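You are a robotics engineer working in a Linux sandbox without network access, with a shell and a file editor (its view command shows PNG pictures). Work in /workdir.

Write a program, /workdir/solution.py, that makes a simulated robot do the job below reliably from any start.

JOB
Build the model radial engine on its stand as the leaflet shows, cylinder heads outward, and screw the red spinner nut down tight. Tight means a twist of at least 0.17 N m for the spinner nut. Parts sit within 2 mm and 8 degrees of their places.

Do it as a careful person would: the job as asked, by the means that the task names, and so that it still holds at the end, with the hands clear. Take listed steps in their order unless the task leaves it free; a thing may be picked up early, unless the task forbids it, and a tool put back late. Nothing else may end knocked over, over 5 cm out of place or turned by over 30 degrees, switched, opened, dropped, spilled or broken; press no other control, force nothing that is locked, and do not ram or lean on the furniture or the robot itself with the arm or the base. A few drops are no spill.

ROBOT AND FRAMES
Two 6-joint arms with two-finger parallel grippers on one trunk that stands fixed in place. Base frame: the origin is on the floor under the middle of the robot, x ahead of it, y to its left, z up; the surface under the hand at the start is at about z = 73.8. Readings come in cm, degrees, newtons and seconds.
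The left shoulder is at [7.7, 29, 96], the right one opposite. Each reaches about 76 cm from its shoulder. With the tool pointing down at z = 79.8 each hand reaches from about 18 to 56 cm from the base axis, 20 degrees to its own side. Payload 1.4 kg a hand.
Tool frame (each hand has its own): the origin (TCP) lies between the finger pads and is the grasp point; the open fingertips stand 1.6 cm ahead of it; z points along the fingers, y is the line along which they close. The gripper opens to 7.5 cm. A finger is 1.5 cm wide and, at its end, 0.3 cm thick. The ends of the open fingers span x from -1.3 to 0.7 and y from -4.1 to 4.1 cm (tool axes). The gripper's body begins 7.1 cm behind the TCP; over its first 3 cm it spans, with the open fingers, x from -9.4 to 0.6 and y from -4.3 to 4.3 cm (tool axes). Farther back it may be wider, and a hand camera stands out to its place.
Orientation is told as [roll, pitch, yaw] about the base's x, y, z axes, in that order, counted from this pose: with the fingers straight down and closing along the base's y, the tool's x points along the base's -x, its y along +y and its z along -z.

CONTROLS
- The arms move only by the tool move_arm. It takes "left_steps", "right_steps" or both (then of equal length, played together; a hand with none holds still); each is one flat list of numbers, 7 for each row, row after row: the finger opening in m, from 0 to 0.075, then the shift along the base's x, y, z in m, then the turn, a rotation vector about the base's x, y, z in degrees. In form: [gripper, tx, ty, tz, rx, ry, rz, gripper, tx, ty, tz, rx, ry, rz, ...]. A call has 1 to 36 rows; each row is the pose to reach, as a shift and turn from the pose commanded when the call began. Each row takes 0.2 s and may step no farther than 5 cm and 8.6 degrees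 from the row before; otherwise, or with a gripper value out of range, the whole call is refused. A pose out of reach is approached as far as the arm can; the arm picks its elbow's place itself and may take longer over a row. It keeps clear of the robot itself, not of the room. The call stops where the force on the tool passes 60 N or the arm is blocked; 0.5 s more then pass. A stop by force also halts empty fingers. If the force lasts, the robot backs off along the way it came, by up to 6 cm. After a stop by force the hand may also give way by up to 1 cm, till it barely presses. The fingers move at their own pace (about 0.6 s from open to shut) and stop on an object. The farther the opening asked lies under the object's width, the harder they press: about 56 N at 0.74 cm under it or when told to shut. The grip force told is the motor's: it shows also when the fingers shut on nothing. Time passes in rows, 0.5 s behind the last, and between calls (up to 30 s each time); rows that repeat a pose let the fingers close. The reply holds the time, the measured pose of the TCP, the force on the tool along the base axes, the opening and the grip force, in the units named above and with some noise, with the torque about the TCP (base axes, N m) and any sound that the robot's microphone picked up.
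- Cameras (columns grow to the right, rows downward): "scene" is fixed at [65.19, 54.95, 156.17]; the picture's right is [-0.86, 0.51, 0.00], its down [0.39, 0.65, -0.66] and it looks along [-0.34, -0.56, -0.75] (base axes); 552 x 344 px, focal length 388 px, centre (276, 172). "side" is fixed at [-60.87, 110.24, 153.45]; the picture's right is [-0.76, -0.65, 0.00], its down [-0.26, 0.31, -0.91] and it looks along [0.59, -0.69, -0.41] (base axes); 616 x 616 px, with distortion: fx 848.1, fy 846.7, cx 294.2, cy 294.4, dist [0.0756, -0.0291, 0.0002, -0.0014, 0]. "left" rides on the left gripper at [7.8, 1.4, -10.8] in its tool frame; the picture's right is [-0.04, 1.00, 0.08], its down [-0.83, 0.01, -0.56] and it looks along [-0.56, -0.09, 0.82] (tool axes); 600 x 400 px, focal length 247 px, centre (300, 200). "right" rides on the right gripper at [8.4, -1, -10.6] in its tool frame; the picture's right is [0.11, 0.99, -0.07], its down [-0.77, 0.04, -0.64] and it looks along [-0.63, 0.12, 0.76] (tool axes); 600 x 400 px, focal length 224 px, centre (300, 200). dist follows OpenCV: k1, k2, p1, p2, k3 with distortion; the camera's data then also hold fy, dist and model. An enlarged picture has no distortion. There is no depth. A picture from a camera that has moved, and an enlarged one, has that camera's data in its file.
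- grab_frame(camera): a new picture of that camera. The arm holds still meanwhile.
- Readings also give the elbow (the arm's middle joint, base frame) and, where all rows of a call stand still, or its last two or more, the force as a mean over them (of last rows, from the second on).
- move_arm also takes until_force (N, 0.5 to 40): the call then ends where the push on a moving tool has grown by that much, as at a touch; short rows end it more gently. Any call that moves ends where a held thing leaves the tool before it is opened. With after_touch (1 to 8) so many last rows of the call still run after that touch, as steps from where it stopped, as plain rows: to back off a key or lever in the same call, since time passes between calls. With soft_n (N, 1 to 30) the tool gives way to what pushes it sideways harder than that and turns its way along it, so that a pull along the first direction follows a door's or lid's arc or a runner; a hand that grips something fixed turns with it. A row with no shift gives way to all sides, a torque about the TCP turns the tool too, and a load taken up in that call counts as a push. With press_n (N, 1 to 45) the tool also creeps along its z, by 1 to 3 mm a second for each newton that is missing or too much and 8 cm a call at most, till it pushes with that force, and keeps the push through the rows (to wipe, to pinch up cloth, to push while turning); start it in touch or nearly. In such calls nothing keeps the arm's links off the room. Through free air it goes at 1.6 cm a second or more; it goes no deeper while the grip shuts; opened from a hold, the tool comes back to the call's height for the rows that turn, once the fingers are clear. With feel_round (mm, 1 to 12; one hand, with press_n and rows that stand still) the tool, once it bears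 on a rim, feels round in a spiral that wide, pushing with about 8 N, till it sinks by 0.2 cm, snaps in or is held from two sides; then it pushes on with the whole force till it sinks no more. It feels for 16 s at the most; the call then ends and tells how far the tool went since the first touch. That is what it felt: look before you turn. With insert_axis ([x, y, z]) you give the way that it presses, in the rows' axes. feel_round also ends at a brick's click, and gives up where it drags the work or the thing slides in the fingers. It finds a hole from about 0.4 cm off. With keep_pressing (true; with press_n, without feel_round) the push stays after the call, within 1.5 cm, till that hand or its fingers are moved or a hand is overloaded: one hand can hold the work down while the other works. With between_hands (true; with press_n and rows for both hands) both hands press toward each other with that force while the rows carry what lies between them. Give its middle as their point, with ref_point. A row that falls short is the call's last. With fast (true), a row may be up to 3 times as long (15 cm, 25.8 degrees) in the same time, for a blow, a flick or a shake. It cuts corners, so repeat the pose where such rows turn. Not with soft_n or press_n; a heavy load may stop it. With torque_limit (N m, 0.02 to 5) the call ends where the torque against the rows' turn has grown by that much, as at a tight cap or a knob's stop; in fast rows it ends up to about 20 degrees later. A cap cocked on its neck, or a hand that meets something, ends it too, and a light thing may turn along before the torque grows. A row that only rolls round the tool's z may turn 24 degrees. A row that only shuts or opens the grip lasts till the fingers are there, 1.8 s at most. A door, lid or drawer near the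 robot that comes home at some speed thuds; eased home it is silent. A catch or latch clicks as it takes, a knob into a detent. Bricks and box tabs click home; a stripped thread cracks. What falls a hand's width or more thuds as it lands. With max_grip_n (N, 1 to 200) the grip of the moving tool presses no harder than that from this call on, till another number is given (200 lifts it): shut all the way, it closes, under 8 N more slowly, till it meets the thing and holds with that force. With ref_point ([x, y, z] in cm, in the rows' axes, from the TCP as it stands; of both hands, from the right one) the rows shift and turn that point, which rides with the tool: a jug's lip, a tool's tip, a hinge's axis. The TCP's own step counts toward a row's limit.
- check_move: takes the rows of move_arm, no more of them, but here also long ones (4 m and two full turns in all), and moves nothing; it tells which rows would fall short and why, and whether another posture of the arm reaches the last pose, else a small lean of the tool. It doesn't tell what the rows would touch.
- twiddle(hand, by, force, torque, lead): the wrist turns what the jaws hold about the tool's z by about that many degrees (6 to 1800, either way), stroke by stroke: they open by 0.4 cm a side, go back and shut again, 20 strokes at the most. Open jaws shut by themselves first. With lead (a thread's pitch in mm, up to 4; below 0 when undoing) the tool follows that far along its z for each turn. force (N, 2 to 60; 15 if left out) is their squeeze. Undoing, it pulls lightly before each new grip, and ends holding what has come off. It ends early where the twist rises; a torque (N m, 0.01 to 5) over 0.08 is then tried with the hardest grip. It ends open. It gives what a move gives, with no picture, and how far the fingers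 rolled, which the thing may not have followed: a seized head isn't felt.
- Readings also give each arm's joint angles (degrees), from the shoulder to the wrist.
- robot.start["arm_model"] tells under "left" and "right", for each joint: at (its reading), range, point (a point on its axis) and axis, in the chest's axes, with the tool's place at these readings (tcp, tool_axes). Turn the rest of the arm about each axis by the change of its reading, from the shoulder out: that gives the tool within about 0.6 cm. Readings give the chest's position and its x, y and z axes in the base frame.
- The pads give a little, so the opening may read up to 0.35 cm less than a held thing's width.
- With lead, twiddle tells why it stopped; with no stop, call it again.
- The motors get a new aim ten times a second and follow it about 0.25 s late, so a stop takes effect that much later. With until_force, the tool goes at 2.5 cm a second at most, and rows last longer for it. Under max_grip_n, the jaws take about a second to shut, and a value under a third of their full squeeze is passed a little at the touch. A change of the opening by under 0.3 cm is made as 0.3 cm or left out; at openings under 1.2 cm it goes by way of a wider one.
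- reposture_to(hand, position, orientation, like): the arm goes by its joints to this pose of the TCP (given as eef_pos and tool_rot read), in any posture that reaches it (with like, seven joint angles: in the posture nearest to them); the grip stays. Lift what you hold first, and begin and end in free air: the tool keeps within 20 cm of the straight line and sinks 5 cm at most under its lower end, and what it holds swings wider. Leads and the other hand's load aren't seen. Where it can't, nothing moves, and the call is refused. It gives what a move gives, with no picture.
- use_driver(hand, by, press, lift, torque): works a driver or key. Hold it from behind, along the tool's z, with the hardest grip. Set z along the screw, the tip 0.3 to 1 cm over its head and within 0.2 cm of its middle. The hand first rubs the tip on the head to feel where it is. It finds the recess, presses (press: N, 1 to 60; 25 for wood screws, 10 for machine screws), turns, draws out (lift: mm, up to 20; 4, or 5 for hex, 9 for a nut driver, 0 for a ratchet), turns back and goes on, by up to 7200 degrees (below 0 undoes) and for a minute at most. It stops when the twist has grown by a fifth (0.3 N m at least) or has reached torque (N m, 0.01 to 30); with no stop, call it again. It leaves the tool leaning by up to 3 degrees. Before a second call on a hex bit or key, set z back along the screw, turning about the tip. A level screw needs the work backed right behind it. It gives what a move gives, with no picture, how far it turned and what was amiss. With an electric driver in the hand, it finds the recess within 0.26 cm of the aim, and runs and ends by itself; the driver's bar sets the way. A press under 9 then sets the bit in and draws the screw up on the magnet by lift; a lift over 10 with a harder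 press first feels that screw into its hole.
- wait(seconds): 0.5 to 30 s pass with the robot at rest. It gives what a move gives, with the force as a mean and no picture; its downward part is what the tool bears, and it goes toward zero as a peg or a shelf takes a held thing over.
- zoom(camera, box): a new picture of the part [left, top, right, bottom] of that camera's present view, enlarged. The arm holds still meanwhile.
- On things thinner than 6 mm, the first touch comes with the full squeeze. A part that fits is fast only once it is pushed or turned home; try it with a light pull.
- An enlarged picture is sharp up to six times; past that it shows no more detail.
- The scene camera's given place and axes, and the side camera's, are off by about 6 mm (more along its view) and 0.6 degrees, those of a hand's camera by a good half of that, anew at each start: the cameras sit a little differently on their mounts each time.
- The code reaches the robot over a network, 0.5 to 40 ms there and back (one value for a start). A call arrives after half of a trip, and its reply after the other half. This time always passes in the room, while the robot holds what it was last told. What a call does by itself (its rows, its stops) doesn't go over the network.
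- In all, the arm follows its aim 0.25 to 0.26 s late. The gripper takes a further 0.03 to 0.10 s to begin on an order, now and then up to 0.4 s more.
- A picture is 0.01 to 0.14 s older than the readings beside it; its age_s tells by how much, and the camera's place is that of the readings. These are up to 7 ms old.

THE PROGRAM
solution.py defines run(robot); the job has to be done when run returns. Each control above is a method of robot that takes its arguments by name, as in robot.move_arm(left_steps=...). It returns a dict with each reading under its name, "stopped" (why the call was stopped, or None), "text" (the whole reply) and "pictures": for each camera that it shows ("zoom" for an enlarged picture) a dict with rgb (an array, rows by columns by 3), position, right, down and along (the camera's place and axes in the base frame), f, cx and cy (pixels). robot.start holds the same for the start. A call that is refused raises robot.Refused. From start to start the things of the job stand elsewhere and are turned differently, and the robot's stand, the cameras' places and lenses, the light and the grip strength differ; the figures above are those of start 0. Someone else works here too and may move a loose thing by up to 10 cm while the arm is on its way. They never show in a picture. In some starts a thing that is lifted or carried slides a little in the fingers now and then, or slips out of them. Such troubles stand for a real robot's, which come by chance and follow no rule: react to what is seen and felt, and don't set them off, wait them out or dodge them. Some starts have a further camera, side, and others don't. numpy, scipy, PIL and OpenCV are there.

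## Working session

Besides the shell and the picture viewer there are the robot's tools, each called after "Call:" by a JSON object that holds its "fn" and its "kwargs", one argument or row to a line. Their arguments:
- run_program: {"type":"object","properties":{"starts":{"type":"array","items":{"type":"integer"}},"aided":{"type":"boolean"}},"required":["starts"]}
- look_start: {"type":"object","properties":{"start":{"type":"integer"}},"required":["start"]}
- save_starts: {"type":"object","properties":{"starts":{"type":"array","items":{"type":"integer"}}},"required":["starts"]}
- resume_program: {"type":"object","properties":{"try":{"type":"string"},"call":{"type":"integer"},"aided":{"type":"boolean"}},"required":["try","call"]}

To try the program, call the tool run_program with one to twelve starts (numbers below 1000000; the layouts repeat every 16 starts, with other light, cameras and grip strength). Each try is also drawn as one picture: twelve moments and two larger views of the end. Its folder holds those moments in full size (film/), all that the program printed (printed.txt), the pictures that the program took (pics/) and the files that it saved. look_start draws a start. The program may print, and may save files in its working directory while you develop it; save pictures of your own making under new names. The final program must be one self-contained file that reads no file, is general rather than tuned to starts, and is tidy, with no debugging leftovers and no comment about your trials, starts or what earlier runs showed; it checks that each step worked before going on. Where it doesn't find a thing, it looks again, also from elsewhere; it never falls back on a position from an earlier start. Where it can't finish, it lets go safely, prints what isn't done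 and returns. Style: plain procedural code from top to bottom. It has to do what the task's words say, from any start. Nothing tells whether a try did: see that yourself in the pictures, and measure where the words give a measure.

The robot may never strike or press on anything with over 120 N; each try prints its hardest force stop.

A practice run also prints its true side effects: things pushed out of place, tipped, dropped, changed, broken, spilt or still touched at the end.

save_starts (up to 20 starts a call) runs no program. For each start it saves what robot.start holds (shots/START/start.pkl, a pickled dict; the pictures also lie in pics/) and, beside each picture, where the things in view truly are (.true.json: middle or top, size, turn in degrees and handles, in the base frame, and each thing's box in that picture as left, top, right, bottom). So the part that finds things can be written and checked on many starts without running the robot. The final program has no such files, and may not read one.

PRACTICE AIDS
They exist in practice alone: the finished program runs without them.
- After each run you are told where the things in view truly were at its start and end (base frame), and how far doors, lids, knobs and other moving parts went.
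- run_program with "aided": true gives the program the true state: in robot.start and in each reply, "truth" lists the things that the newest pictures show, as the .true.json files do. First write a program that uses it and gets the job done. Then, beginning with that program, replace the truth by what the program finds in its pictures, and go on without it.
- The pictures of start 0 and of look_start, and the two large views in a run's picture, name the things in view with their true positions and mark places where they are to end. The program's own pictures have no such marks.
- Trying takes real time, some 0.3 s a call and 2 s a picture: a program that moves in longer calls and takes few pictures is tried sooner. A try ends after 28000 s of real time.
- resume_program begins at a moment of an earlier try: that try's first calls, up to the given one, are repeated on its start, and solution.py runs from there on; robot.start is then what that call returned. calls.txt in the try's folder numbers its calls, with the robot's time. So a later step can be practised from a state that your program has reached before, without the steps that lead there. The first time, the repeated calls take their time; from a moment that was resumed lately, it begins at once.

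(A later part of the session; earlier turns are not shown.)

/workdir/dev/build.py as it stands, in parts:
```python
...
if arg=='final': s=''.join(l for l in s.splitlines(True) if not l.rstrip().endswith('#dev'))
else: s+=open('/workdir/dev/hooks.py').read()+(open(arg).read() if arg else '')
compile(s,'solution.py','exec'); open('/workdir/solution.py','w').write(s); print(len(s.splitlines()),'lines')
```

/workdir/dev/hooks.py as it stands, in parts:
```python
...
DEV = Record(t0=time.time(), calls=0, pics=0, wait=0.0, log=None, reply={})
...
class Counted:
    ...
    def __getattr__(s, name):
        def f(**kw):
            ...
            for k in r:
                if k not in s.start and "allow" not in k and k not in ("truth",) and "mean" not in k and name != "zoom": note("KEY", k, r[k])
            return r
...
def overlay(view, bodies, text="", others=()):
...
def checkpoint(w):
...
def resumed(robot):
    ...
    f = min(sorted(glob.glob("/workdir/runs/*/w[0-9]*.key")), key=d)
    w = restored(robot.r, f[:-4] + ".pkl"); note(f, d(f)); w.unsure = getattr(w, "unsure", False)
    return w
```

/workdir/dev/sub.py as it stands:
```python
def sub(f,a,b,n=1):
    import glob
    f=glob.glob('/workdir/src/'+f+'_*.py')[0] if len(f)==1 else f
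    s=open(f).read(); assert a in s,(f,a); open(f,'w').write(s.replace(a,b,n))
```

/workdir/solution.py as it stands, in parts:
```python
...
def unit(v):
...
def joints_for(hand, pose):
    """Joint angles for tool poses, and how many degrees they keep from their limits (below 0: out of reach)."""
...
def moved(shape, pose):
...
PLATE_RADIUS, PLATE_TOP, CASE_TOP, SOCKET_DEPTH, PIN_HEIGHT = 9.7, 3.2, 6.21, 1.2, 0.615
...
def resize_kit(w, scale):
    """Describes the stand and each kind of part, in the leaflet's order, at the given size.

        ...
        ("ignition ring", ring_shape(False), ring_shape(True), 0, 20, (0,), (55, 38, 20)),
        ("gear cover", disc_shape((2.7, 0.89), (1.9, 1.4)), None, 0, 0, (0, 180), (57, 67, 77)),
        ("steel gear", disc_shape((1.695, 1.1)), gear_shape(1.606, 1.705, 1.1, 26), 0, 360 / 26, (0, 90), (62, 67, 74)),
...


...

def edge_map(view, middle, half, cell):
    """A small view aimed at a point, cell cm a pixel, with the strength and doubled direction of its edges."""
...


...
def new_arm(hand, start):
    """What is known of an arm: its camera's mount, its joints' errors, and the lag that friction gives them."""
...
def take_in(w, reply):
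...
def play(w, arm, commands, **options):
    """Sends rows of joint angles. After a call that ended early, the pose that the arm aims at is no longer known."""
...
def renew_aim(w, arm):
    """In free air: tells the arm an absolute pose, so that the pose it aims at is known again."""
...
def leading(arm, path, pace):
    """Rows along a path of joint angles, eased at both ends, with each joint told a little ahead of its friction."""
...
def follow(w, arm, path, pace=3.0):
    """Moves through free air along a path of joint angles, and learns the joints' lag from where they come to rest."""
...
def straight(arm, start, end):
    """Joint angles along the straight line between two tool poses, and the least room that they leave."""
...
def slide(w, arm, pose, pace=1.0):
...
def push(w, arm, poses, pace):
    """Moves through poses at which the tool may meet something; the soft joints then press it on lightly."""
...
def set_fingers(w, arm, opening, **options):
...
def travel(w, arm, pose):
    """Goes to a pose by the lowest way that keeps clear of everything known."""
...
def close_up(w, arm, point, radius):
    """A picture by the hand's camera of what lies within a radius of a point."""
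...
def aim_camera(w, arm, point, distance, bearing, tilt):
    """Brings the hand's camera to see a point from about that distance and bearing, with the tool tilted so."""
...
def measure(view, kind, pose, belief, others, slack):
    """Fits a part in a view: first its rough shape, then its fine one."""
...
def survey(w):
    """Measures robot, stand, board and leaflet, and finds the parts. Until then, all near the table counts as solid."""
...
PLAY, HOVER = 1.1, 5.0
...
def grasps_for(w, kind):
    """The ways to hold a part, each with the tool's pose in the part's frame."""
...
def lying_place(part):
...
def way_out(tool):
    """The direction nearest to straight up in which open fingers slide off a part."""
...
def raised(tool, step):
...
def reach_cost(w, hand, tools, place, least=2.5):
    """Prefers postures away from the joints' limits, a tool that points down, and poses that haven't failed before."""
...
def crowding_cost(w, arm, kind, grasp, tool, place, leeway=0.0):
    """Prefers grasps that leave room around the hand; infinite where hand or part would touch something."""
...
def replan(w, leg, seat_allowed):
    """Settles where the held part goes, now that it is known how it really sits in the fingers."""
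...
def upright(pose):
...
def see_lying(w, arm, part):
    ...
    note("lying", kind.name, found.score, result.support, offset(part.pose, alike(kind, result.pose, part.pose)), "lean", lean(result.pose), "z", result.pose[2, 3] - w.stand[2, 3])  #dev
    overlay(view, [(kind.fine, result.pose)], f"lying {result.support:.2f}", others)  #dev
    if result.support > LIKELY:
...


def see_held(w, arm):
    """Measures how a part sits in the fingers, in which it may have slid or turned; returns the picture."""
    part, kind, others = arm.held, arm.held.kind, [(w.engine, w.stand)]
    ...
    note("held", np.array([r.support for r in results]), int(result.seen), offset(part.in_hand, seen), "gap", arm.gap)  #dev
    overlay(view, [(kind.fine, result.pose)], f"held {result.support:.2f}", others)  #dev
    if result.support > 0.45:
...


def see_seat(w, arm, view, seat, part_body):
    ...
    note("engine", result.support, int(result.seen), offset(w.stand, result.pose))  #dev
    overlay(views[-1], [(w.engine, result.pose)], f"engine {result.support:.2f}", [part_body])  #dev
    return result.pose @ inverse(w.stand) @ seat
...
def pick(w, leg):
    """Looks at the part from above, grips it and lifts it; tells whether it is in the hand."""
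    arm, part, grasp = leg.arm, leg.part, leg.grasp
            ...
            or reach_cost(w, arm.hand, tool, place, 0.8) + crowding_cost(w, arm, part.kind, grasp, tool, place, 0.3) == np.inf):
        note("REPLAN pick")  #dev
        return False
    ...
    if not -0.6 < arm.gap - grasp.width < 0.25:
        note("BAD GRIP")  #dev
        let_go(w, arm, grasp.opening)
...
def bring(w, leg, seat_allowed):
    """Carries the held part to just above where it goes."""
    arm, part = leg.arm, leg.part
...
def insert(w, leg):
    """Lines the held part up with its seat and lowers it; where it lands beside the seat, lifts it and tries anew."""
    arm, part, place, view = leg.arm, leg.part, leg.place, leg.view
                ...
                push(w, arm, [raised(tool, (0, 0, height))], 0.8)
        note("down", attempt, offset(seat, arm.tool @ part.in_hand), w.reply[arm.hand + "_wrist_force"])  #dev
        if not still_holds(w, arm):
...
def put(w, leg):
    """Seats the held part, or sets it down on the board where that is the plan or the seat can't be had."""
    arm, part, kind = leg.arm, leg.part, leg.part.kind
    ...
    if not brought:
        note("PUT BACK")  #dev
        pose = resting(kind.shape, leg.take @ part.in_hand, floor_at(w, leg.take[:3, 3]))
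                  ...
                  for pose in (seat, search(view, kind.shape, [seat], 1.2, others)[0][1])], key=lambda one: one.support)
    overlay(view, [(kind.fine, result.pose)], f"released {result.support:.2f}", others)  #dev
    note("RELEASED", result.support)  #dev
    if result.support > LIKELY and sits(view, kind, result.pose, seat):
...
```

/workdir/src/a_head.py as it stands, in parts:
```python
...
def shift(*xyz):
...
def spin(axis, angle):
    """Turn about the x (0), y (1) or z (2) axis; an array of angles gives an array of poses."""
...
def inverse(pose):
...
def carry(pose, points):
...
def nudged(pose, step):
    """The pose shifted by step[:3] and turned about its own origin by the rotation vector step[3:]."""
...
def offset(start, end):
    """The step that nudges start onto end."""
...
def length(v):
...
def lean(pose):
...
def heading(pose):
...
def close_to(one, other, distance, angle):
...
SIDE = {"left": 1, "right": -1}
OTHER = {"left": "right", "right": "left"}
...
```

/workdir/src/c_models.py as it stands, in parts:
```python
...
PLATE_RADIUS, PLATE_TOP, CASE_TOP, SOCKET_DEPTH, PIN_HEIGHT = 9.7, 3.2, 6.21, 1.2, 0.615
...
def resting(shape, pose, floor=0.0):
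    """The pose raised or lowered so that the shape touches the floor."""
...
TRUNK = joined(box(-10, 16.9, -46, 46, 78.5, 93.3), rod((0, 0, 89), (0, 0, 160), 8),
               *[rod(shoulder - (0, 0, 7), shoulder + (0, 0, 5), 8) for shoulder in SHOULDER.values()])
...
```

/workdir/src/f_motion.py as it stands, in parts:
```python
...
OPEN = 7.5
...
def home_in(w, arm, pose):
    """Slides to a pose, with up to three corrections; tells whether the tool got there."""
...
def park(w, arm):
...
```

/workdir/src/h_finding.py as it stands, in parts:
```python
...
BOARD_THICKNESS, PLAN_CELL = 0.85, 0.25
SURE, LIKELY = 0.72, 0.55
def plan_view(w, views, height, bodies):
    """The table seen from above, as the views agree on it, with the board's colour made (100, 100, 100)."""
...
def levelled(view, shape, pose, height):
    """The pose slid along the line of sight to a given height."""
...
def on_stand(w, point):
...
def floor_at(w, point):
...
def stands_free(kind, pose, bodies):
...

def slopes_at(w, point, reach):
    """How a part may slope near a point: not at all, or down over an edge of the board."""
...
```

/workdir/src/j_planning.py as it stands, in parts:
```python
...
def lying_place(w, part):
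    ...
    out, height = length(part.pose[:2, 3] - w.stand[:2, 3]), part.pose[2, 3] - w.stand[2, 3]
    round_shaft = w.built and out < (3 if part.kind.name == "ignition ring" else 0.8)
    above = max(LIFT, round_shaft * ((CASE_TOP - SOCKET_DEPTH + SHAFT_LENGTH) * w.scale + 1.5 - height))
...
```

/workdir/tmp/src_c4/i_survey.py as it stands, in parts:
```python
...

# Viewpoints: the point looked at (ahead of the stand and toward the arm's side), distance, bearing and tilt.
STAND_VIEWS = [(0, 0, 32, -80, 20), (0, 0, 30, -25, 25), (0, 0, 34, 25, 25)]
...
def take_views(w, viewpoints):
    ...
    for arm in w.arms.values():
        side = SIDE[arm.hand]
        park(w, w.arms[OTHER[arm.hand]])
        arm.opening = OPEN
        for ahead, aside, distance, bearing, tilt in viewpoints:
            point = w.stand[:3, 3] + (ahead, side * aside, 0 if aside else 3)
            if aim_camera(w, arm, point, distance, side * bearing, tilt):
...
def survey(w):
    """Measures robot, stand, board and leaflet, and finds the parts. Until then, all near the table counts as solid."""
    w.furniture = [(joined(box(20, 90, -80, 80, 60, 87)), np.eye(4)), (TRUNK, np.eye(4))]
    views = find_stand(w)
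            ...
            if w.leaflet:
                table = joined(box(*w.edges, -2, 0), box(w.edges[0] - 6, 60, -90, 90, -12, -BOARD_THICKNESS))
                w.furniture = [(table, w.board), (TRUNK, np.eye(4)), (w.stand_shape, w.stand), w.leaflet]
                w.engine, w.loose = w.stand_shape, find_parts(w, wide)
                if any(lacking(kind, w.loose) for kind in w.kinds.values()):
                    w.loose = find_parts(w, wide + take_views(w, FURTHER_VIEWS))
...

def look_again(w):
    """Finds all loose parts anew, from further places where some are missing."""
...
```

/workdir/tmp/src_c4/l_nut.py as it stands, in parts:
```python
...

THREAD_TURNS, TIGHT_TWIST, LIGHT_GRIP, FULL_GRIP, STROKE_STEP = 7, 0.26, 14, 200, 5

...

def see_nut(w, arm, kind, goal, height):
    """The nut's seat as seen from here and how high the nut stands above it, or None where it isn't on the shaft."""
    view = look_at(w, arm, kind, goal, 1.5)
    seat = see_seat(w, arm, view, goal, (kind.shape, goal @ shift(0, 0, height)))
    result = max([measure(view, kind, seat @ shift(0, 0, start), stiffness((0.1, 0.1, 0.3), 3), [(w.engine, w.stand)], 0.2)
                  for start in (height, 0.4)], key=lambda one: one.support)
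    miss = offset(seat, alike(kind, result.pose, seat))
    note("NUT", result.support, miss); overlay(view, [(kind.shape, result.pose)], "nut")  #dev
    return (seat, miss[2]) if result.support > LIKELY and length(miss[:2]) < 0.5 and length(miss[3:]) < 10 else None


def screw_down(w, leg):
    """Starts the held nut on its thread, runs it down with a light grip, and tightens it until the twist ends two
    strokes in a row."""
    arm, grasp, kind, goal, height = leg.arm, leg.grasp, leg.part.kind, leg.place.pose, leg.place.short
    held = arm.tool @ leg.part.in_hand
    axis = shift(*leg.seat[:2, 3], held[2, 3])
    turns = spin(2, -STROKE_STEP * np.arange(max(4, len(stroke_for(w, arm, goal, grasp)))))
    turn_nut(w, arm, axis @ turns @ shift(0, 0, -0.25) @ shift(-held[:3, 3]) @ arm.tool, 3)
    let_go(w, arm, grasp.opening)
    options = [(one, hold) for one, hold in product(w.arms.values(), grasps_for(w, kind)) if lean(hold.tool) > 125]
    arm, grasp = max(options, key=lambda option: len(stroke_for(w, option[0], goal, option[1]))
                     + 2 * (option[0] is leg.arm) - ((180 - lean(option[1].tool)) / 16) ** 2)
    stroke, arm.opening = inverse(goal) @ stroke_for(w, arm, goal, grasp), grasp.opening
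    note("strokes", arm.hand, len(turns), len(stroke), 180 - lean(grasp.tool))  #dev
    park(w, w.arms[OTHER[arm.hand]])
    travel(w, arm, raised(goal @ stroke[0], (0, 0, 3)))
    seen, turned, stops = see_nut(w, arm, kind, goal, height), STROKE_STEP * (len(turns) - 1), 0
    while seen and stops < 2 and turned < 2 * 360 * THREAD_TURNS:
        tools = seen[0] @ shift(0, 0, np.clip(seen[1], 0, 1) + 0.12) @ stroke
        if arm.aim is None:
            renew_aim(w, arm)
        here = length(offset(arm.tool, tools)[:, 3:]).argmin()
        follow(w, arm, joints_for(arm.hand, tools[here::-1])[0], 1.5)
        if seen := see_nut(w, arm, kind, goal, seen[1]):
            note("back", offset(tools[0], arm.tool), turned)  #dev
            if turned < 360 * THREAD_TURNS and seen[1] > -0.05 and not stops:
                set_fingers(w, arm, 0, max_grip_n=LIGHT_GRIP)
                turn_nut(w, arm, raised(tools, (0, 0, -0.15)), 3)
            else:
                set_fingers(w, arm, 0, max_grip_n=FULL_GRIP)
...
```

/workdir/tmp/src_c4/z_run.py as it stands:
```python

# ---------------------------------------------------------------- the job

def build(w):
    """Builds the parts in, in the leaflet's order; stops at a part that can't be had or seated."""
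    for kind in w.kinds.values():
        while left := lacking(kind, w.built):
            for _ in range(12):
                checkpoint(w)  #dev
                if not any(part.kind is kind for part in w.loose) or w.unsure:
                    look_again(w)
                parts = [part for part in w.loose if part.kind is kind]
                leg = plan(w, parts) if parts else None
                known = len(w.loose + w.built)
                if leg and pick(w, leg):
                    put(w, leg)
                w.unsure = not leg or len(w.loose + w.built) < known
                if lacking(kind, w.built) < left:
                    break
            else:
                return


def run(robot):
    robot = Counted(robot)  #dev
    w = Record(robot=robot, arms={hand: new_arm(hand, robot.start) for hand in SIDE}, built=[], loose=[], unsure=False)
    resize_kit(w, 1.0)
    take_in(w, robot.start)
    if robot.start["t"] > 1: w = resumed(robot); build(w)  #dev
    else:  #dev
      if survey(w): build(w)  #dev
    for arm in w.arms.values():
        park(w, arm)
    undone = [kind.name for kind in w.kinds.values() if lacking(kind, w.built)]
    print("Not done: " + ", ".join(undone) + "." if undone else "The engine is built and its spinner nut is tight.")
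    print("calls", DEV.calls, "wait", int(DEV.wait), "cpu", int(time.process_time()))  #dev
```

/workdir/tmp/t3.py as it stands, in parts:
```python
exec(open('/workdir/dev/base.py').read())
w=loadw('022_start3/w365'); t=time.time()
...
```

```bash
cd /workdir && cat > tmp/e.py <<'E'
import sys,re; sys.path.insert(0,'/workdir/dev')
from sub import sub
sub('j','round_shaft = w.built and out','round_shaft = len(w.built) > 0 and out')
s=open('/workdir/src/h_finding.py').read()
a=s.index('def slopes_at')
s=s[:a]+'''def turns_on_table(w, kind, rests, point):
    """The ways in which a part may be turned near a point: lying level, or sloping down over an edge of the board."""
    x, y, _ = carry(inverse(w.board), point)
    board, reach = spin(2, heading(w.board)), min(half_size(kind, rests[0]) + 1, 5)
    tips = zip(np.subtract(w.edges, (x, x, y, y)), (spin(1, -14), spin(1, 14), spin(0, 14), spin(0, -14)))
    slopes = [np.eye(4)] + [board @ tip @ board.T for apart, tip in tips if abs(apart) < reach]
    return np.vstack([slope @ spin(2, np.arange(0, 360 if abs(rest[2, 2]) < 0.99 else max(kind.period, 1), 6)) @ rest
                      for rest, slope in product(rests, slopes)])


def turns_on_stand(kind):
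    """The ways in which a part that fell on the stand may be turned."""
    if kind.period > 90:
        rolls = (0, 30, -30, 75, -75, 120, -120, 180) if kind.period == 360 else (0, 20, -20)
        tilts = [spin(1, pitch) @ spin(0, roll) for pitch, roll in product((0, 15, -15, 32, -32), rolls)]
    else:
        tilts = [spin(0, roll) @ spin(2, turn) for roll, turn in product(range(0, 181, 12), range(0, kind.period or 1, 30))]
    return np.vstack([spin(2, np.arange(0, 360, 8 if kind.period else 12 / max(length(tilt[:2, 2]), 0.03))) @ tilt
                      for tilt in tilts])


def half_size(kind, turn):
    corners = carry(turn, kind.shape.hull.corners) - carry(turn, kind.shape.hull.middle)
    return length(corners[:, :2]).max()


def lodged(w, view, kind, pose):
    """A pose slid along the line of sight to the lowest place on the stand at which there is room for the part."""
    lowest = resting(kind.shape, pose, w.stand[2, 3] + PLATE_TOP * w.scale)[2, 3]
    poses = (levelled(view, kind.shape, pose, lowest + rise) for rise in np.arange(0, 12, 0.4))
    return next((one for one in poses if stands_free(kind, one, [(w.engine, w.stand)])), pose)


def match(w, views, kind, turns, point, bodies):
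    """How well a kind of part, turned in one of the given ways, explains what the views show near a point."""
    shape, size, aloft = kind.shape, half_size(kind, turns[0]), on_stand(w, point)
    poses = [shift(point - carry(turn, shape.hull.middle)) @ turn for turn in turns]
    poses = poses if aloft else [resting(shape, pose, floor_at(w, point)) for pose in poses]
    found = [(score, pose, view) for view in views[:2] for score, pose
             in search(view, shape, poses, 3 if aloft else size + 0.5, [] if aloft else bodies, max(0.07, size / 30))]
    best, tried, belief = Record(kind=kind, pose=None, score=0.0), [], stiffness((1, 1, 0.5), 8)
    for score, pose, view in sorted(found, key=lambda one: -one[0])[:30]:
        pose = lodged(w, view, kind, pose) if aloft else settled(w, view, shape, pose)
        if score > 0.1 and len(tried) < 3 + 2 * aloft and not any(close_to(pose, old, 0.8, 13) for old in tried):
            tried.append(pose)
            pose, support = confirm(views, kind, fit([view], shape, pose, belief, bodies, 0.12 + size / 30).pose, bodies)
            pose = pose if aloft else settled(w, views[0], shape, pose)
            if support > best.score and stands_free(kind, pose, bodies):
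                best = Record(kind=kind, pose=pose, score=support)
    return best


def confirm(views, kind, pose, bodies):
    """Fits a part near a pose in each of the views; returns the pose that they agree on and how well it is borne out."""
    results = [fit([view], kind.shape, search(view, kind.shape, [pose], 0.9, bodies)[0][1], stiffness((1, 1, 0.5), 8),
                   bodies, 0.1) for view in views]
    whole = sum(outline(Record(**{**vars(view), "own": []}), kind.shape, pose)[3].sum() for view in views)
    seen = [result.seen for result in results]
    return fused(kind, results), np.dot(seen, [result.support for result in results]) / max(sum(seen), 0.7 * whole, 70)


def as_bodies(parts):
    return [(part.kind.shape, part.pose) for part in parts]


def lacking(kind, parts):
    return kind.count - sum(part.kind is kind for part in parts)


def places_on_stand(w, kind):
    """Where on the stand to look for the part that went astray, beginning where it was last known to be."""
    if not w.astray or w.astray.kind is not kind:
        return []
    points = [carry(w.stand @ spin(2, turn), (out, 0, CASE_TOP * w.scale + 1))
              for out, step in ((0, 360), (4.2, 60), (8, 30)) for turn in range(0, 360, step)]
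    return sorted(points, key=lambda point: length(point[:2] - w.astray.pose[:2, 3]))


def find_parts(w, views):
    """Finds the parts that aren't built in yet: those that still lie where they lay, then the clear matches, then the
    best of the doubtful ones. A match counts less where a close look has failed to bear one out."""
    fixed, found, doubtful = [(w.engine, w.stand), w.leaflet], [], []
    for part in w.loose:
        near = best_views(views, part.pose[:3, 3], fixed, 3)
        pose, support = confirm(near, part.kind, part.pose, obstacles(w, part)[2:]) if near else (part.pose, 0)
        found += [part] * bool(support > SURE and close_to(part.pose, alike(part.kind, pose, part.pose), 1, 12))
    plan = plan_view(w, views, 0.6, fixed)
    contrast = standing_out(w, plan)
    for kind in sorted(w.kinds.values(), key=lambda kind: -kind.count * kind.shape.hull.radius):
        for point in [*likely_places(plan, contrast, kind), *places_on_stand(w, kind)]:
            aloft, bodies = on_stand(w, point), fixed + as_bodies(found)
            if not lacking(kind, w.built + found):
                break
            if not aloft and (sum(part.kind is kind for part in doubtful) > 12
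                              or distances(point + [(0, 0, 0), (0, 0, 1.5)], bodies, 1).min() < 0.5):
                continue
            if near := best_views(views, point, fixed, 3):
                turns = turns_on_stand(kind) if aloft else turns_on_table(w, kind, kind.rests[:1], point)
                part = match(w, near, kind, turns, point, bodies)
                if not aloft and kind.rests[1:] and part.score < SURE + 0.04 and (w.astray or part.score > 0.3):
                    fallen = match(w, near, kind, turns_on_table(w, kind, kind.rests[1:], point), point, bodies)
                    part = fallen if fallen.score > part.score + 0.02 else part
                if aloft: note("  aloft", point, part.score, part.score and (part.pose[:3, 3], int(lean(part.pose))))  #dev
                if part.pose is not None:
                    part.score -= 0.08 * sum(old.kind is kind and length(old.pose[:3, 3] - part.pose[:3, 3]) < 2
                                             for old in w.refuted)
                (found if part.score > SURE else doubtful).append(part)
    note("  doubtful", [(g.kind.name, round(float(g.score), 2), g.pose[:3, 3].round()) for g in doubtful if g.score > 0.5])  #dev
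    for part in sorted(doubtful, key=lambda one: -one.score):
        if (part.score > LIKELY and lacking(part.kind, w.built + found)
                and stands_free(part.kind, part.pose, fixed + as_bodies(found))):
            found.append(part)
    return found
'''
open('/workdir/src/h_finding.py','w').write(s)

s=open('/workdir/src/i_survey.py').read()
s=s.replace('''        side = SIDE[arm.hand]
        park(w, w.arms[OTHER[arm.hand]])
        arm.opening = OPEN
        for ahead, aside, distance, bearing, tilt in viewpoints:
''','''        side, arm.opening = SIDE[arm.hand], OPEN
        for ahead, aside, distance, bearing, tilt in viewpoints if park(w, w.arms[OTHER[arm.hand]]) else ():
''')
s=s.replace('''    w.furniture = [(joined(box(20, 90, -80, 80, 60, 87)), np.eye(4)), (TRUNK, np.eye(4))]''',
'''    w.furniture = [(joined(box(20, 90, -80, 80, 60, 87), box(0, 90, -80, -52, 60, 160)), np.eye(4)), (TRUNK, np.eye(4))]''')
s=s.replace('''-12, -BOARD_THICKNESS))
''','''-12, -BOARD_THICKNESS),
                               box(-60, 60, -90, w.edges[2] - ROOM_BESIDE_BOARD, -12, 90))
''')
s=s.replace('''# Viewpoints:''','''ROOM_BESIDE_BOARD = 19
# Viewpoints:''')
s=s.replace('''                w.engine, w.loose = w.stand_shape, find_parts(w, wide)
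''','''                w.engine = w.stand_shape
                w.loose = find_parts(w, wide)
''')
a=s.index('def look_again')
s=s[:a]+'''def follow_stand(w, views):
    """Where the stand is no longer seen in its place, finds it anew; what is built on it goes along."""
    views, belief, results = best_views(views, carry(w.stand, (0, 0, CASE_TOP)), [], 3), stiffness((1, 1, 0.3), (1, 1, 5)), []
    for view in views:
        found = search(view, w.engine, w.stand @ spin(2, np.arange(-40, 41, 2)), 12, cell=0.15)[:6]
        starts = [w.stand] + [levelled(view, w.engine, pose, w.stand[2, 3]) for _, pose in found]
        fits = [fit([view], w.engine, pose, belief, slack=0.25) for pose in starts]
        results.append(max(fits, key=lambda one: one.support + 0.04 * close_to(one.pose, w.stand, 1, 8)))
    best = max(results, key=lambda one: one.support, default=None)
    if best and best.support > 0.6 and not any(close_to(result.pose, w.stand, 0.5, 2.5) for result in results):
        steps = [offset(w.stand, result.pose) for result in results if close_to(result.pose, best.pose, 1.5, 6)]
        change = nudged(w.stand, np.mean(steps, 0) * (1, 1, 0, 0, 0, 1)) @ inverse(w.stand)
        note("STAND MOVED", np.array(steps), best.support)  #dev
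        w.stand = change @ w.stand
        w.furniture[2] = (w.stand_shape, w.stand)
        for part in w.built:
            part.pose = change @ part.pose


def look_again(w):
    """Finds the stand and all loose parts anew, from further places where some are in doubt."""
    views, scatter = [], np.random.default_rng(int(w.reply["t"]))
    note("LOOK AGAIN")  #dev
    for viewpoints in (BOARD_VIEWS, FURTHER_VIEWS):
        views += take_views(w, viewpoints + scatter.uniform(-1, 1, (len(viewpoints), 5)) * (2, 2, 3, 12, 4))
        follow_stand(w, views)
        w.loose = find_parts(w, views)
        if not any(lacking(kind, w.built + [part for part in w.loose if part.score > SURE]) for kind in w.kinds.values()):
            break
    note("  found", [(p.kind.name, p.pose[:3, 3].round(1).tolist(), int(lean(p.pose)), round(float(p.score), 2)) for p in w.loose if not hasattr(p, "old")]); [setattr(p, "old", 1) for p in w.loose]  #dev
'''
open('/workdir/src/i_survey.py','w').write(s)
E
python3 tmp/e.py; timeout 550 python3 tmp/t3.py | cut -c1-200
```

```text
plan cylinder 97 [ 22.399 -40.699] [('r', 3.2, 32), ('r', 1.7, 33), ('r', 0.8, 28), ('r', 0.3, 14)] ASKEW  
1.40287446975708 (array([36.348, -8.624, 75.621]), np.float64(14.0))
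plan crankshaft 3 [36. -2.] [('r', 0.9, 29), ('r', 4.1, 67)]   
   crankshaft 97 0.1 ('crankshaft', 0) 192
plan cylinder 48 [36. -2.] [('r', 2.7, 7), ('r', 5.0, 53), ('r', 0.6, 20), ('r', 0.3, 14)] ASKEW  
   cylinder 75 0.9 ('cylinder', 14) 205
plan cylinder 47 [36. -2.] [('l', 3.8, 45), ('l', 3.2, 30), ('r', 0.3, 14), ('r', 0.3, 14)]   
   cylinder 75 0.3 ('cylinder', 0) 208
plan cylinder 1264 [36. -2.] [('r', 2.5, 22), ('r', 2.3, 7), ('r', 2.9, 30), ('r', 3.2, 30), ('r', 0.6, 20), ('r', 0.3, 14)] ASKEW  
   cylinder 105 8.9 ('cylinder', 75) 211
plan cylinder 796 [36. -2.] [('l', 2.5, 7), ('l', 2.6, 22), ('l', 3.2, 30), ('l', 3.7, 45), ('r', 0.3, 14), ('r', 0.3, 14)] ASKEW  
   cylinder 105 6.1 ('cylinder', 75) 211
plan cylinder 450 [36. -2.] [('r', 3.8, 45), ('r', 5.0, 29), ('r', 4.8, 52), ('r', 3.6, 38), ('r', 0.6, 20), ('r', 0.3, 14)] ASKEW  
   cylinder 180 3.7 ('cylinder', 105) 220
   gear cover 180 1.1 None 220
plan steel gear 2 [36. -2.] [('r', 1.8, 45), ('r', 2.0, 44)]   
   steel gear 90 0.0 ('steel gear', 0) 220
plan nose case 143 [36. -2.] [('l', 1.6, 37), ('l', 2.4, 52), ('r', 2.0, 46), ('r', 2.0, 44)] ASKEW  
   nose case 180 1.4 ('nose case', 90) 220
plan nose case 2 [36. -2.] [('r', 1.8, 45), ('r', 2.0, 44)]   
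   nose case 90 0.0 ('nose case', 0) 220
plan spacer 2 [36. -2.] [('r', 1.8, 45), ('r', 2.0, 44)]   
   spacer 90 0.0 ('spacer', 0) 230
plan spinner nut 5 [36. -2.] [('l', 1.5, 23), ('l', 8.8, 82)]   
   spinner nut 100 0.0 ('spinner nut', 0) 230
```

```bash
cd /workdir && cat > src/k_handling.py <<'E'


# ---------------------------------------------------------------- close looks

def look_at(w, arm, kind, pose, margin):
    return close_up(w, arm, carry(pose, kind.shape.hull.middle), kind.shape.hull.radius + margin)


def best_of(results):
    return max(results, key=lambda result: result.support)


def see_lying(w, arm, part):
    """Measures a loose part from where the hand is; tells whether it still lies there, and forgets it if not."""
    kind, others, middle = part.kind, obstacles(w, part)[2:], carry(part.pose, part.kind.shape.hull.middle)
    view, poses = look_at(w, arm, kind, part.pose, 1.5), [part.pose]
    if not on_stand(w, middle):
        turns = turns_on_table(w, kind, kind.rests if lean(part.pose) > 30 else kind.rests[:1], middle)
        poses.append(match(w, [view], kind, turns, middle, others).pose)
    starts = [levelled(view, kind.shape, search(view, kind.shape, [pose], 1.0, others)[0][1], pose[2, 3])
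              for pose in poses if pose is not None]
    result = best_of(measure(view, kind, pose, stiffness((1, 1, 0.2), 5), others, 0.1) for pose in starts)
    note("lying", kind.name, result.support, offset(part.pose, alike(kind, result.pose, part.pose)), "lean", lean(result.pose), "z", result.pose[2, 3] - w.stand[2, 3])  #dev
    overlay(view, [(kind.fine, result.pose)], f"lying {result.support:.2f}", others)  #dev
    if result.support < LIKELY:
        note("NOT THERE")  #dev
        forget(w, part)
        w.refuted.append(part)
        return False
    part.pose = alike(kind, upright(result.pose) if lean(result.pose) < 5 else result.pose, part.pose)
    return True


def see_held(w, arm):
    """Measures how a part sits in the fingers, in which it may have slid or turned; returns the picture."""
    part, kind, others = arm.held, arm.held.kind, [(w.engine, w.stand)]
    pose = arm.tool @ part.in_hand
    view = look_at(w, arm, kind, pose, 1)
    if outline(view, kind.shape, pose, others)[3].sum() < 0.6 * outline(view, kind.shape, pose)[3].sum():
        note("held hidden")  #dev
        return view
    belief = stiffness((0.3, 0.06, 0.3), (3, 6, 2), arm.tool)
    results = [measure(view, kind, pose, belief, others, 0.12)]
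    if part.support and not close_to(pose, alike(kind, results[0].pose, pose), 0.12, 2):
        unmoved = measure(view, kind, pose, 100 * belief, others, 0.02)
        results = [unmoved] if unmoved.support > results[0].support - 0.03 else results
    if results[0].support < (part.support or 1) - 0.05:
        turned = arm.tool @ spin(1, np.arange(-40, 41, 4)) @ part.in_hand
        found = [measure(view, kind, start, belief, others, 0.1) for _, start in search(view, kind.shape, turned, 1.2, others)[:3]]
        results += [result for result in found if result.support > results[0].support + 0.03]
    result = best_of(results)
    seen = inverse(arm.tool) @ alike(kind, result.pose, pose)
    note("held", np.array([r.support for r in results]), int(result.seen), offset(part.in_hand, seen), "gap", arm.gap, "SLID" * bool(part.support and not close_to(part.in_hand, seen, 0.25, 4)))  #dev
    overlay(view, [(kind.fine, result.pose)], f"held {result.support:.2f}", others)  #dev
    if result.support > 0.5:
        part.in_hand, part.support = seen, result.support
    return view


def see_seat(w, arm, view, seat, part_body):
    """Where a seat on the engine is, as seen from this posture of the arm; None where the engine doesn't show."""
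    views = [view, close_up(w, arm, carry(w.stand, (0, 0, CASE_TOP)), PLATE_RADIUS)]
    result = fit(views, w.engine, w.stand, stiffness(0.3, 0.5), [part_body], 0.25)
    if result.support < SURE:
        starts = search(views[1], w.engine, w.stand @ spin(2, np.arange(-8, 9, 2)), 2, [part_body], 0.12)[:3]
        result = best_of([result] + [fit(views, w.engine, pose, stiffness(0.5, (0.5, 0.5, 2)), [part_body], 0.3)
                                     for _, pose in starts])
    note("engine", result.support, int(result.seen), offset(w.stand, result.pose), "WEAK" * bool(result.support < 0.68))  #dev
    overlay(views[-1], [(w.engine, result.pose)], f"engine {result.support:.2f}", [part_body])  #dev
    w.in_doubt |= result.support < LIKELY or not close_to(result.pose, w.stand, 1.1, 5)
    return result.pose @ inverse(w.stand) @ seat if result.support > LIKELY else None


def sits(view, kind, pose, seat, short=0.0):
    """Whether a measured pose is that of the seat, or up to short above it; along the line of sight the measure is
    less sure."""
    miss = offset(seat, alike(kind, pose, seat))
    miss[2] -= np.clip(miss[2], -0.15, short)
    line = unit(carry(pose, kind.shape.hull.middle) - view.pose[:3, 3])
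    along = miss[:3] @ line
    note("sits?", kind.name, offset(seat, alike(kind, pose, seat)), "along", along, "across", length(miss[:3] - along * line))  #dev
    return abs(along) < 0.4 and length(miss[:3] - along * line) < 0.2 and length(miss[3:]) < 6


def inspect(w, arm, part, goal):
    """Whether a part that was let go sits in its seat, as seen from where the hand is or else from better places.
    A part that lies beside its seat counts as loose again."""
    kind, others, results = part.kind, [(w.engine, w.stand)], []
    part.pose, w.astray = goal, part
    w.loose.append(part)
    for hand, bearing in ((arm.hand, None), (arm.hand, -10), (OTHER[arm.hand], -50), (arm.hand, -70)):
        arm = w.arms[hand]
        if bearing and not (park(w, w.arms[OTHER[hand]]) and aim_camera(w, arm, goal[:3, 3], 22, bearing * SIDE[hand], 25)):
            continue
        view = look_at(w, arm, kind, goal, 1.5)
        if (seat := see_seat(w, arm, view, goal, (kind.shape, goal))) is None:
            continue
        result = best_of(measure(view, kind, pose, stiffness(0.3, 4), others, 0.1)
                         for pose in (seat, search(view, kind.shape, [seat], 1.2, others)[0][1]))
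        overlay(view, [(kind.fine, result.pose)], f"released {result.support:.2f}", others)  #dev
        note("RELEASED" if not bearing else "REVIEWED", result.support, int(result.seen))  #dev
        if result.support > LIKELY and result.seen > 150:
            result.pose = goal @ inverse(seat) @ result.pose
            results.append(result)
            if sits(view, kind, fused(kind, results), goal):
                forget(w, part)
                return True
    if len(results) > 1:
        part.pose, part.unseated = fused(kind, results), True
    else:
        forget(w, part)
    note("NOT SEATED", len(results))  #dev
    return False


# ---------------------------------------------------------------- taking parts up and putting them down

def still_holds(w, arm):
    if arm.held and not arm.aim_known:
        set_fingers(w, arm, 0)
    if arm.held and arm.gap < 0.45 * arm.held.width:
        note("LOST", arm.held.kind.name, arm.tool[:3, 3])  #dev
        w.astray, arm.held.pose, arm.held = arm.held, arm.tool, None
    return arm.held is not None


def has_slid(leg):
    return not close_to(inverse(leg.grasp.tool), leg.part.in_hand, 0.35, 4)


def let_go(w, arm, opening, height=HOVER):
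    set_fingers(w, arm, opening)
    arm.held = None
    slide(w, arm, raised(arm.tool, height * way_out(arm.tool)))


def forget(w, part):
    w.loose = [other for other in w.loose if other is not part]


def build_in(w, part, pose):
    part.pose = pose
    w.built.append(part)
    w.engine = joined(w.engine, moved(part.kind.shape, inverse(w.stand) @ pose))
    if len(w.built + w.loose) == sum(kind.count for kind in w.kinds.values()):
        w.astray = None


def pick(w, leg):
    """Looks at the part from above, grips it and lifts it; tells whether it is in the hand."""
    arm, part, grasp = leg.arm, leg.part, leg.grasp
    arm.opening, hold = grasp.opening, inverse(part.pose) @ leg.take
    park(w, w.arms[OTHER[arm.hand]])
    if not travel(w, arm, raised(leg.take, max(HOVER, lying_place(w, part).above) * way_out(leg.take))):
        arm.failed.append(leg.take)
        return False
    if not see_lying(w, arm, part):
        arm.failed.append(leg.take)
        return False
    tool, place = part.pose @ hold, lying_place(w, part)
    if (not close_to(leg.take, tool, 2, 20) or reach_cost(w, arm.hand, tool, place, 0.8) == np.inf
            or crowding_cost(w, arm, part.kind, grasp, tool, place, 0.35) == np.inf):
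        note("REPLAN pick")  #dev
        return False
    leg.take = tool
    if home_in(w, arm, raised(tool, 2.5 * way_out(tool))) and home_in(w, arm, tool):
        note("at", offset(tool, arm.tool))  #dev
        set_fingers(w, arm, 0)
    note("shut", arm.gap, grasp.width, offset(tool, arm.tool))  #dev
    if not -0.6 < arm.gap - grasp.width < 0.25:
        note("BAD GRIP", arm.gap)  #dev
        let_go(w, arm, grasp.opening)
        arm.failed.append(tool)
        see_lying(w, arm, part)
        return False
    forget(w, part)
    arm.held, part.width, part.support = part, grasp.width, None
    part.in_hand = inverse(arm.tool) @ tool @ inverse(grasp.tool)
    part.in_hand[1, 3] = inverse(grasp.tool)[1, 3]
    slide(w, arm, raised(tool, (0, 0, place.above)))
    if still_holds(w, arm):
        see_held(w, arm)
    return still_holds(w, arm)


def bring(w, leg, seat_allowed):
    """Carries the held part to just above where it goes."""
    arm = leg.arm
    for _ in range(6):
        if not still_holds(w, arm) or not replan(w, leg, seat_allowed):
            return False
        arrived = travel(w, arm, raised(leg.put, (0, 0, leg.place.above + 1.2)))
        if not still_holds(w, arm):
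            return False
        leg.view = see_held(w, arm)
        if not arrived:
            arm.failed.append(leg.put)
        elif not has_slid(leg):
            return True
    return False


def insert(w, leg):
    """Lines the held part up with its seat and lowers it; where it lands beside the seat, lifts it and tries anew."""
    arm, part, place, shape = leg.arm, leg.part, leg.place, leg.part.kind.shape
    goal = leg.put @ inverse(leg.grasp.tool)
    stages = np.unique(np.maximum(place.rim - np.array([1.7, 3.7, np.inf]), place.short - 0.35))[::-1]
    aside, scatter = np.zeros(3), np.random.default_rng(len(arm.failed))
    seat = see_seat(w, arm, leg.view, goal, (shape, arm.tool @ part.in_hand))
    for attempt in range(8):
        if seat is None or has_slid(leg):
            break
        tool = seat @ inverse(part.in_hand)
        start = max(place.rim + 0.6, arm.tool[2, 3] - tool[2, 3] - 0.4)
        push(w, arm, [raised(tool, (0, 0, height)) for height in (start, place.rim + 0.45)], 0.8)
        if not still_holds(w, arm):
            break
        renew_aim(w, arm)
        seat = see_seat(w, arm, see_held(w, arm), goal, (shape, arm.tool @ part.in_hand))
        if seat is None or has_slid(leg):
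            break
        note("rel", offset(seat, arm.tool @ part.in_hand))  #dev
        tool = shift(aside) @ seat @ inverse(part.in_hand)
        push(w, arm, [raised(tool, (0, 0, height)) for height in (place.rim + 0.3, stages[0])], 0.3)
        for reached, height in zip(stages, stages[1:]):
            if still_holds(w, arm) and arm.tool[2, 3] - tool[2, 3] < reached + 1.1:
                push(w, arm, [raised(tool, (0, 0, height))], 0.8)
        note("down", attempt, offset(seat, arm.tool @ part.in_hand), w.reply[arm.hand + "_wrist_force"])  #dev
        if not still_holds(w, arm):
            break
        view = see_held(w, arm)
        seat = leg.seat = see_seat(w, arm, view, goal, (shape, arm.tool @ part.in_hand))
        if seat is not None and sits(view, part.kind, arm.tool @ part.in_hand, seat, place.short):
            return True
        if seat is not None:
            miss = offset(seat, arm.tool @ part.in_hand)[:3]
            aside = np.clip(0.7 * aside - 0.4 * miss + scatter.normal(0, 0.02 * attempt, 3), -0.3, 0.3)
    note("INSERT FAILED")  #dev
    if not arm.held:
        set_fingers(w, arm, leg.grasp.opening)
    push(w, arm, [raised(arm.tool, (0, 0, leg.put[2, 3] + place.above + 1.2 - arm.tool[2, 3]))], 1.0)
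    return False


def set_down(w, leg):
    """Lowers the held part onto the board and leaves it there."""
    arm, part = leg.arm, leg.part
    part.pose = leg.put @ inverse(leg.grasp.tool)
    push(w, arm, [shift(0, 0, height) @ part.pose @ inverse(part.in_hand) for height in (1, -0.2)], 0.7)
    let_go(w, arm, leg.grasp.opening)
    w.loose.append(part)


def put(w, leg):
    """Seats the held part, or sets it down on the board where that is the plan or the seat can't be had."""
    arm, part, kind = leg.arm, leg.part, leg.part.kind
    for seat_allowed in (not leg.aside, not leg.aside, False):
        if not bring(w, leg, seat_allowed):
            break
        if not leg.place.seat:
            return set_down(w, leg)
        if insert(w, leg):
            if kind.name == "spinner nut":
                start_nut(w, leg)
            let_go(w, arm, leg.grasp.opening, max(HOVER, leg.place.above + 1))
            return finish(w, arm, part, leg.put @ inverse(leg.grasp.tool))
        arm.failed.append(leg.put)
    if still_holds(w, arm):
        note("PUT BACK")  #dev
        leg.put, leg.grasp.tool = leg.take, inverse(part.in_hand)
        if travel(w, arm, raised(leg.put, (0, 0, LIFT))):
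            set_down(w, leg)
        else:
            lay_down(w, arm)


def finish(w, arm, part, goal):
    """Counts a part as built in once it is seen to sit in its seat or, the nut, is screwed tight."""
    if screw_down(w, arm, part, goal) if part.kind.name == "spinner nut" else inspect(w, arm, part, goal):
        build_in(w, part, goal)


def lay_down(w, arm):
    """Lowers what the hand holds straight down until it touches, and lets go of it there."""
    if still_holds(w, arm):
        note("LAY DOWN")  #dev
        w.astray, pose = arm.held, arm.tool @ arm.held.in_hand
        w.astray.pose = resting(arm.held.kind.shape, pose, floor_at(w, pose[:3, 3]))
        path = straight(arm, arm.tool, w.astray.pose @ inverse(arm.held.in_hand))[0]
        play(w, arm, leading(arm, path, 0.5), until_force=8)
        let_go(w, arm, arm.gap + PLAY)
E
cat > tmp/e.py <<'E'
import sys,re; sys.path.insert(0,'/workdir/dev')
from sub import sub
sub('c','None, 0, 0, (0, 180), (57','None, 0, 0, (0, 180, 90), (57')
s=open('/workdir/src/l_nut.py').read()
a=s.index('def see_nut')
s=s[:a]+'''def see_nut(w, arm, kind, goal, height):
    """The nut's seat as seen from here and how high the nut stands above it, or None where it isn't on the shaft."""
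    view = look_at(w, arm, kind, goal, 1.5)
    if (seat := see_seat(w, arm, view, goal, (kind.shape, goal @ shift(0, 0, height)))) is None:
        return None
    result = best_of(measure(view, kind, seat @ shift(0, 0, start), stiffness((0.1, 0.1, 0.3), 3), [(w.engine, w.stand)], 0.2)
                     for start in (height, 0.4))
    miss = offset(seat, alike(kind, result.pose, seat))
    note("NUT", result.support, miss); overlay(view, [(kind.shape, result.pose)], "nut")  #dev
    return (seat, miss[2]) if result.support > LIKELY and length(miss[:2]) < 0.5 and length(miss[3:]) < 10 else None


def start_nut(w, leg):
    """Gives the held nut its first turn, pressing it lightly onto the thread."""
    arm, held = leg.arm, leg.arm.tool @ leg.part.in_hand
    axis = shift(*leg.seat[:2, 3], held[2, 3])
    turns = spin(2, -STROKE_STEP * np.arange(max(4, len(stroke_for(w, arm, leg.place.pose, leg.grasp)))))
    turn_nut(w, arm, axis @ turns @ shift(0, 0, -0.25) @ shift(-held[:3, 3]) @ arm.tool, 3)


def screw_down(w, nearer, part, goal):
    """Runs the nut down with a light grip, and tightens it until the twist ends two strokes in a row."""
    kind, part.pose, w.astray = part.kind, goal, part
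    options = [(arm, grasp) for arm, grasp in product(w.arms.values(), grasps_for(w, kind)) if lean(grasp.tool) > 125]
    arm, grasp = max(options, key=lambda option: len(stroke_for(w, option[0], goal, option[1]))
                     + 2 * (option[0] is nearer) - ((180 - lean(option[1].tool)) / 16) ** 2)
    stroke, arm.opening = inverse(goal) @ stroke_for(w, arm, goal, grasp), grasp.opening
    note("strokes", arm.hand, len(stroke), 180 - lean(grasp.tool))  #dev
    w.loose.append(part)
    park(w, w.arms[OTHER[arm.hand]])
    arrived = len(stroke) > 1 and travel(w, arm, raised(goal @ stroke[0], (0, 0, 4)))
    forget(w, part)
    seen, turned, stops = arrived and see_nut(w, arm, kind, goal, 0.7), 0, 0
    while seen and stops < 2 and turned < 2 * 360 * THREAD_TURNS:
        tools = seen[0] @ shift(0, 0, np.clip(seen[1], 0, 1) + 0.12) @ stroke
        renew_aim(w, arm)
        here = length(offset(arm.tool, tools)[:, 3:]).argmin()
        follow(w, arm, joints_for(arm.hand, tools[here::-1])[0], 1.5)
        if seen := see_nut(w, arm, kind, goal, seen[1]):
            note("back", offset(tools[0], arm.tool), turned)  #dev
            if turned < 360 * THREAD_TURNS and seen[1] > -0.05 and not stops:
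                set_fingers(w, arm, 0, max_grip_n=LIGHT_GRIP)
                turn_nut(w, arm, raised(tools, (0, 0, -0.15)), 3)
            else:
                set_fingers(w, arm, 0, max_grip_n=FULL_GRIP)
                turn_nut(w, arm, tools, 0.5, torque_limit=TIGHT_TWIST)
            done = length(offset(tools[0], arm.tool)[3:])
            tight = "torque grew" in (w.reply["stopped"] or "") and seen[1] < 0.25 and arm.gap > 0.8 * grasp.width
            note("stroke", done, tight, arm.gap, w.reply[arm.hand + "_torque"])  #dev
            stops, turned = tight * (1 + stops * (done < 30)), turned + max(done, 40)
            set_fingers(w, arm, grasp.opening, max_grip_n=FULL_GRIP)
    let_go(w, arm, grasp.opening)
    return stops == 2 and see_nut(w, arm, kind, goal, 0) is not None
'''
s=s.replace('STROKE_STEP = 7,','STROKE_STEP = 6.6,')
open('/workdir/src/l_nut.py','w').write(s)
open('/workdir/src/z_run.py','w').write('''

# ---------------------------------------------------------------- the job

def fallen_home(w, kind):
    """A loose part of this kind that has fallen into a seat by itself, with that seat."""
    for part, seat in product(w.loose, free_seats(w, kind)):
        if part.kind is kind and not part.unseated:
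            goal = alike(kind, seat.pose, part.pose)
            if close_to(raised(goal, (0, 0, seat.short / 2)), part.pose, 0.9, 14):
                return part, goal
    return None


def build_one(w, kind):
    """Gets one more part of a kind built in; tells whether that worked."""
    before, vain_looks = len(w.built), 0
    for _ in range(16):
        checkpoint(w)  #dev
        if w.in_doubt:
            look_again(w)
        known, w.in_doubt = len(w.loose + w.built), False
        if found := fallen_home(w, kind):
            note("FALLEN HOME")  #dev
            forget(w, found[0])
            finish(w, w.arms["right"], *found)
        elif leg := next_leg(w, kind):
            if pick(w, leg):
                put(w, leg)
        else:
            note("NO PLAN")  #dev
            w.in_doubt, vain_looks = True, vain_looks + 1
        w.in_doubt |= len(w.loose + w.built) < known
        if len(w.built) > before or vain_looks > 3:
            break
    return len(w.built) > before


def build(w):
    """Builds the parts in, in the leaflet's order; stops at a part that can't be had or seated."""
    for kind in w.kinds.values():
        while lacking(kind, w.built):
            if not build_one(w, kind):
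                return


def run(robot):
    robot = Counted(robot)  #dev
    w = Record(robot=robot, arms={hand: new_arm(hand, robot.start) for hand in SIDE}, built=[], loose=[], refuted=[],
               astray=None, in_doubt=False)
    resize_kit(w, 1.0)
    take_in(w, robot.start)
    if robot.start["t"] > 1: w = resumed(robot); globals()["survey"] = lambda w: True  #dev
    try:
        if survey(w):
            build(w)
    except robot.Refused as refusal:
        print("The robot refused a call:", refusal)
    for arm in w.arms.values():
        lay_down(w, arm)
        park(w, arm)
    undone = [kind.name for kind in w.kinds.values() if lacking(kind, w.built)]
    print("Not done: " + ", ".join(undone) + "." if undone else "The engine is built and its spinner nut is tight.")
    print("calls", DEV.calls, "wait", int(DEV.wait), "cpu", int(time.process_time()))  #dev
''')
sub('h','best = Record(kind=kind, pose=pose, score=support)','best = Record(kind=kind, pose=pose, score=support, unseated=False)')
sub('k','''def best_of(results):
    return max(results, key=lambda result: result.support)


''','')
sub('d','''def edge_map(''','''def best_of(results):
    return max(results, key=lambda result: result.support)


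def edge_map(''')
sub('/workdir/dev/hooks.py','''w.unsure = getattr(w, "unsure", False)''','pass')
sub('/workdir/dev/hooks.py','''and "mean" not in k''','''and "mean" not in k and "so far" not in k''')
E
python3 tmp/e.py; python3 dev/build.py; python3 -m pyflakes solution.py 2>/dev/null | head; cat runs/022_start1/printed.txt
```

```text
1995 lines
The engine is built and its spinner nut is tight.
calls 790 wait 1903 cpu 99
```

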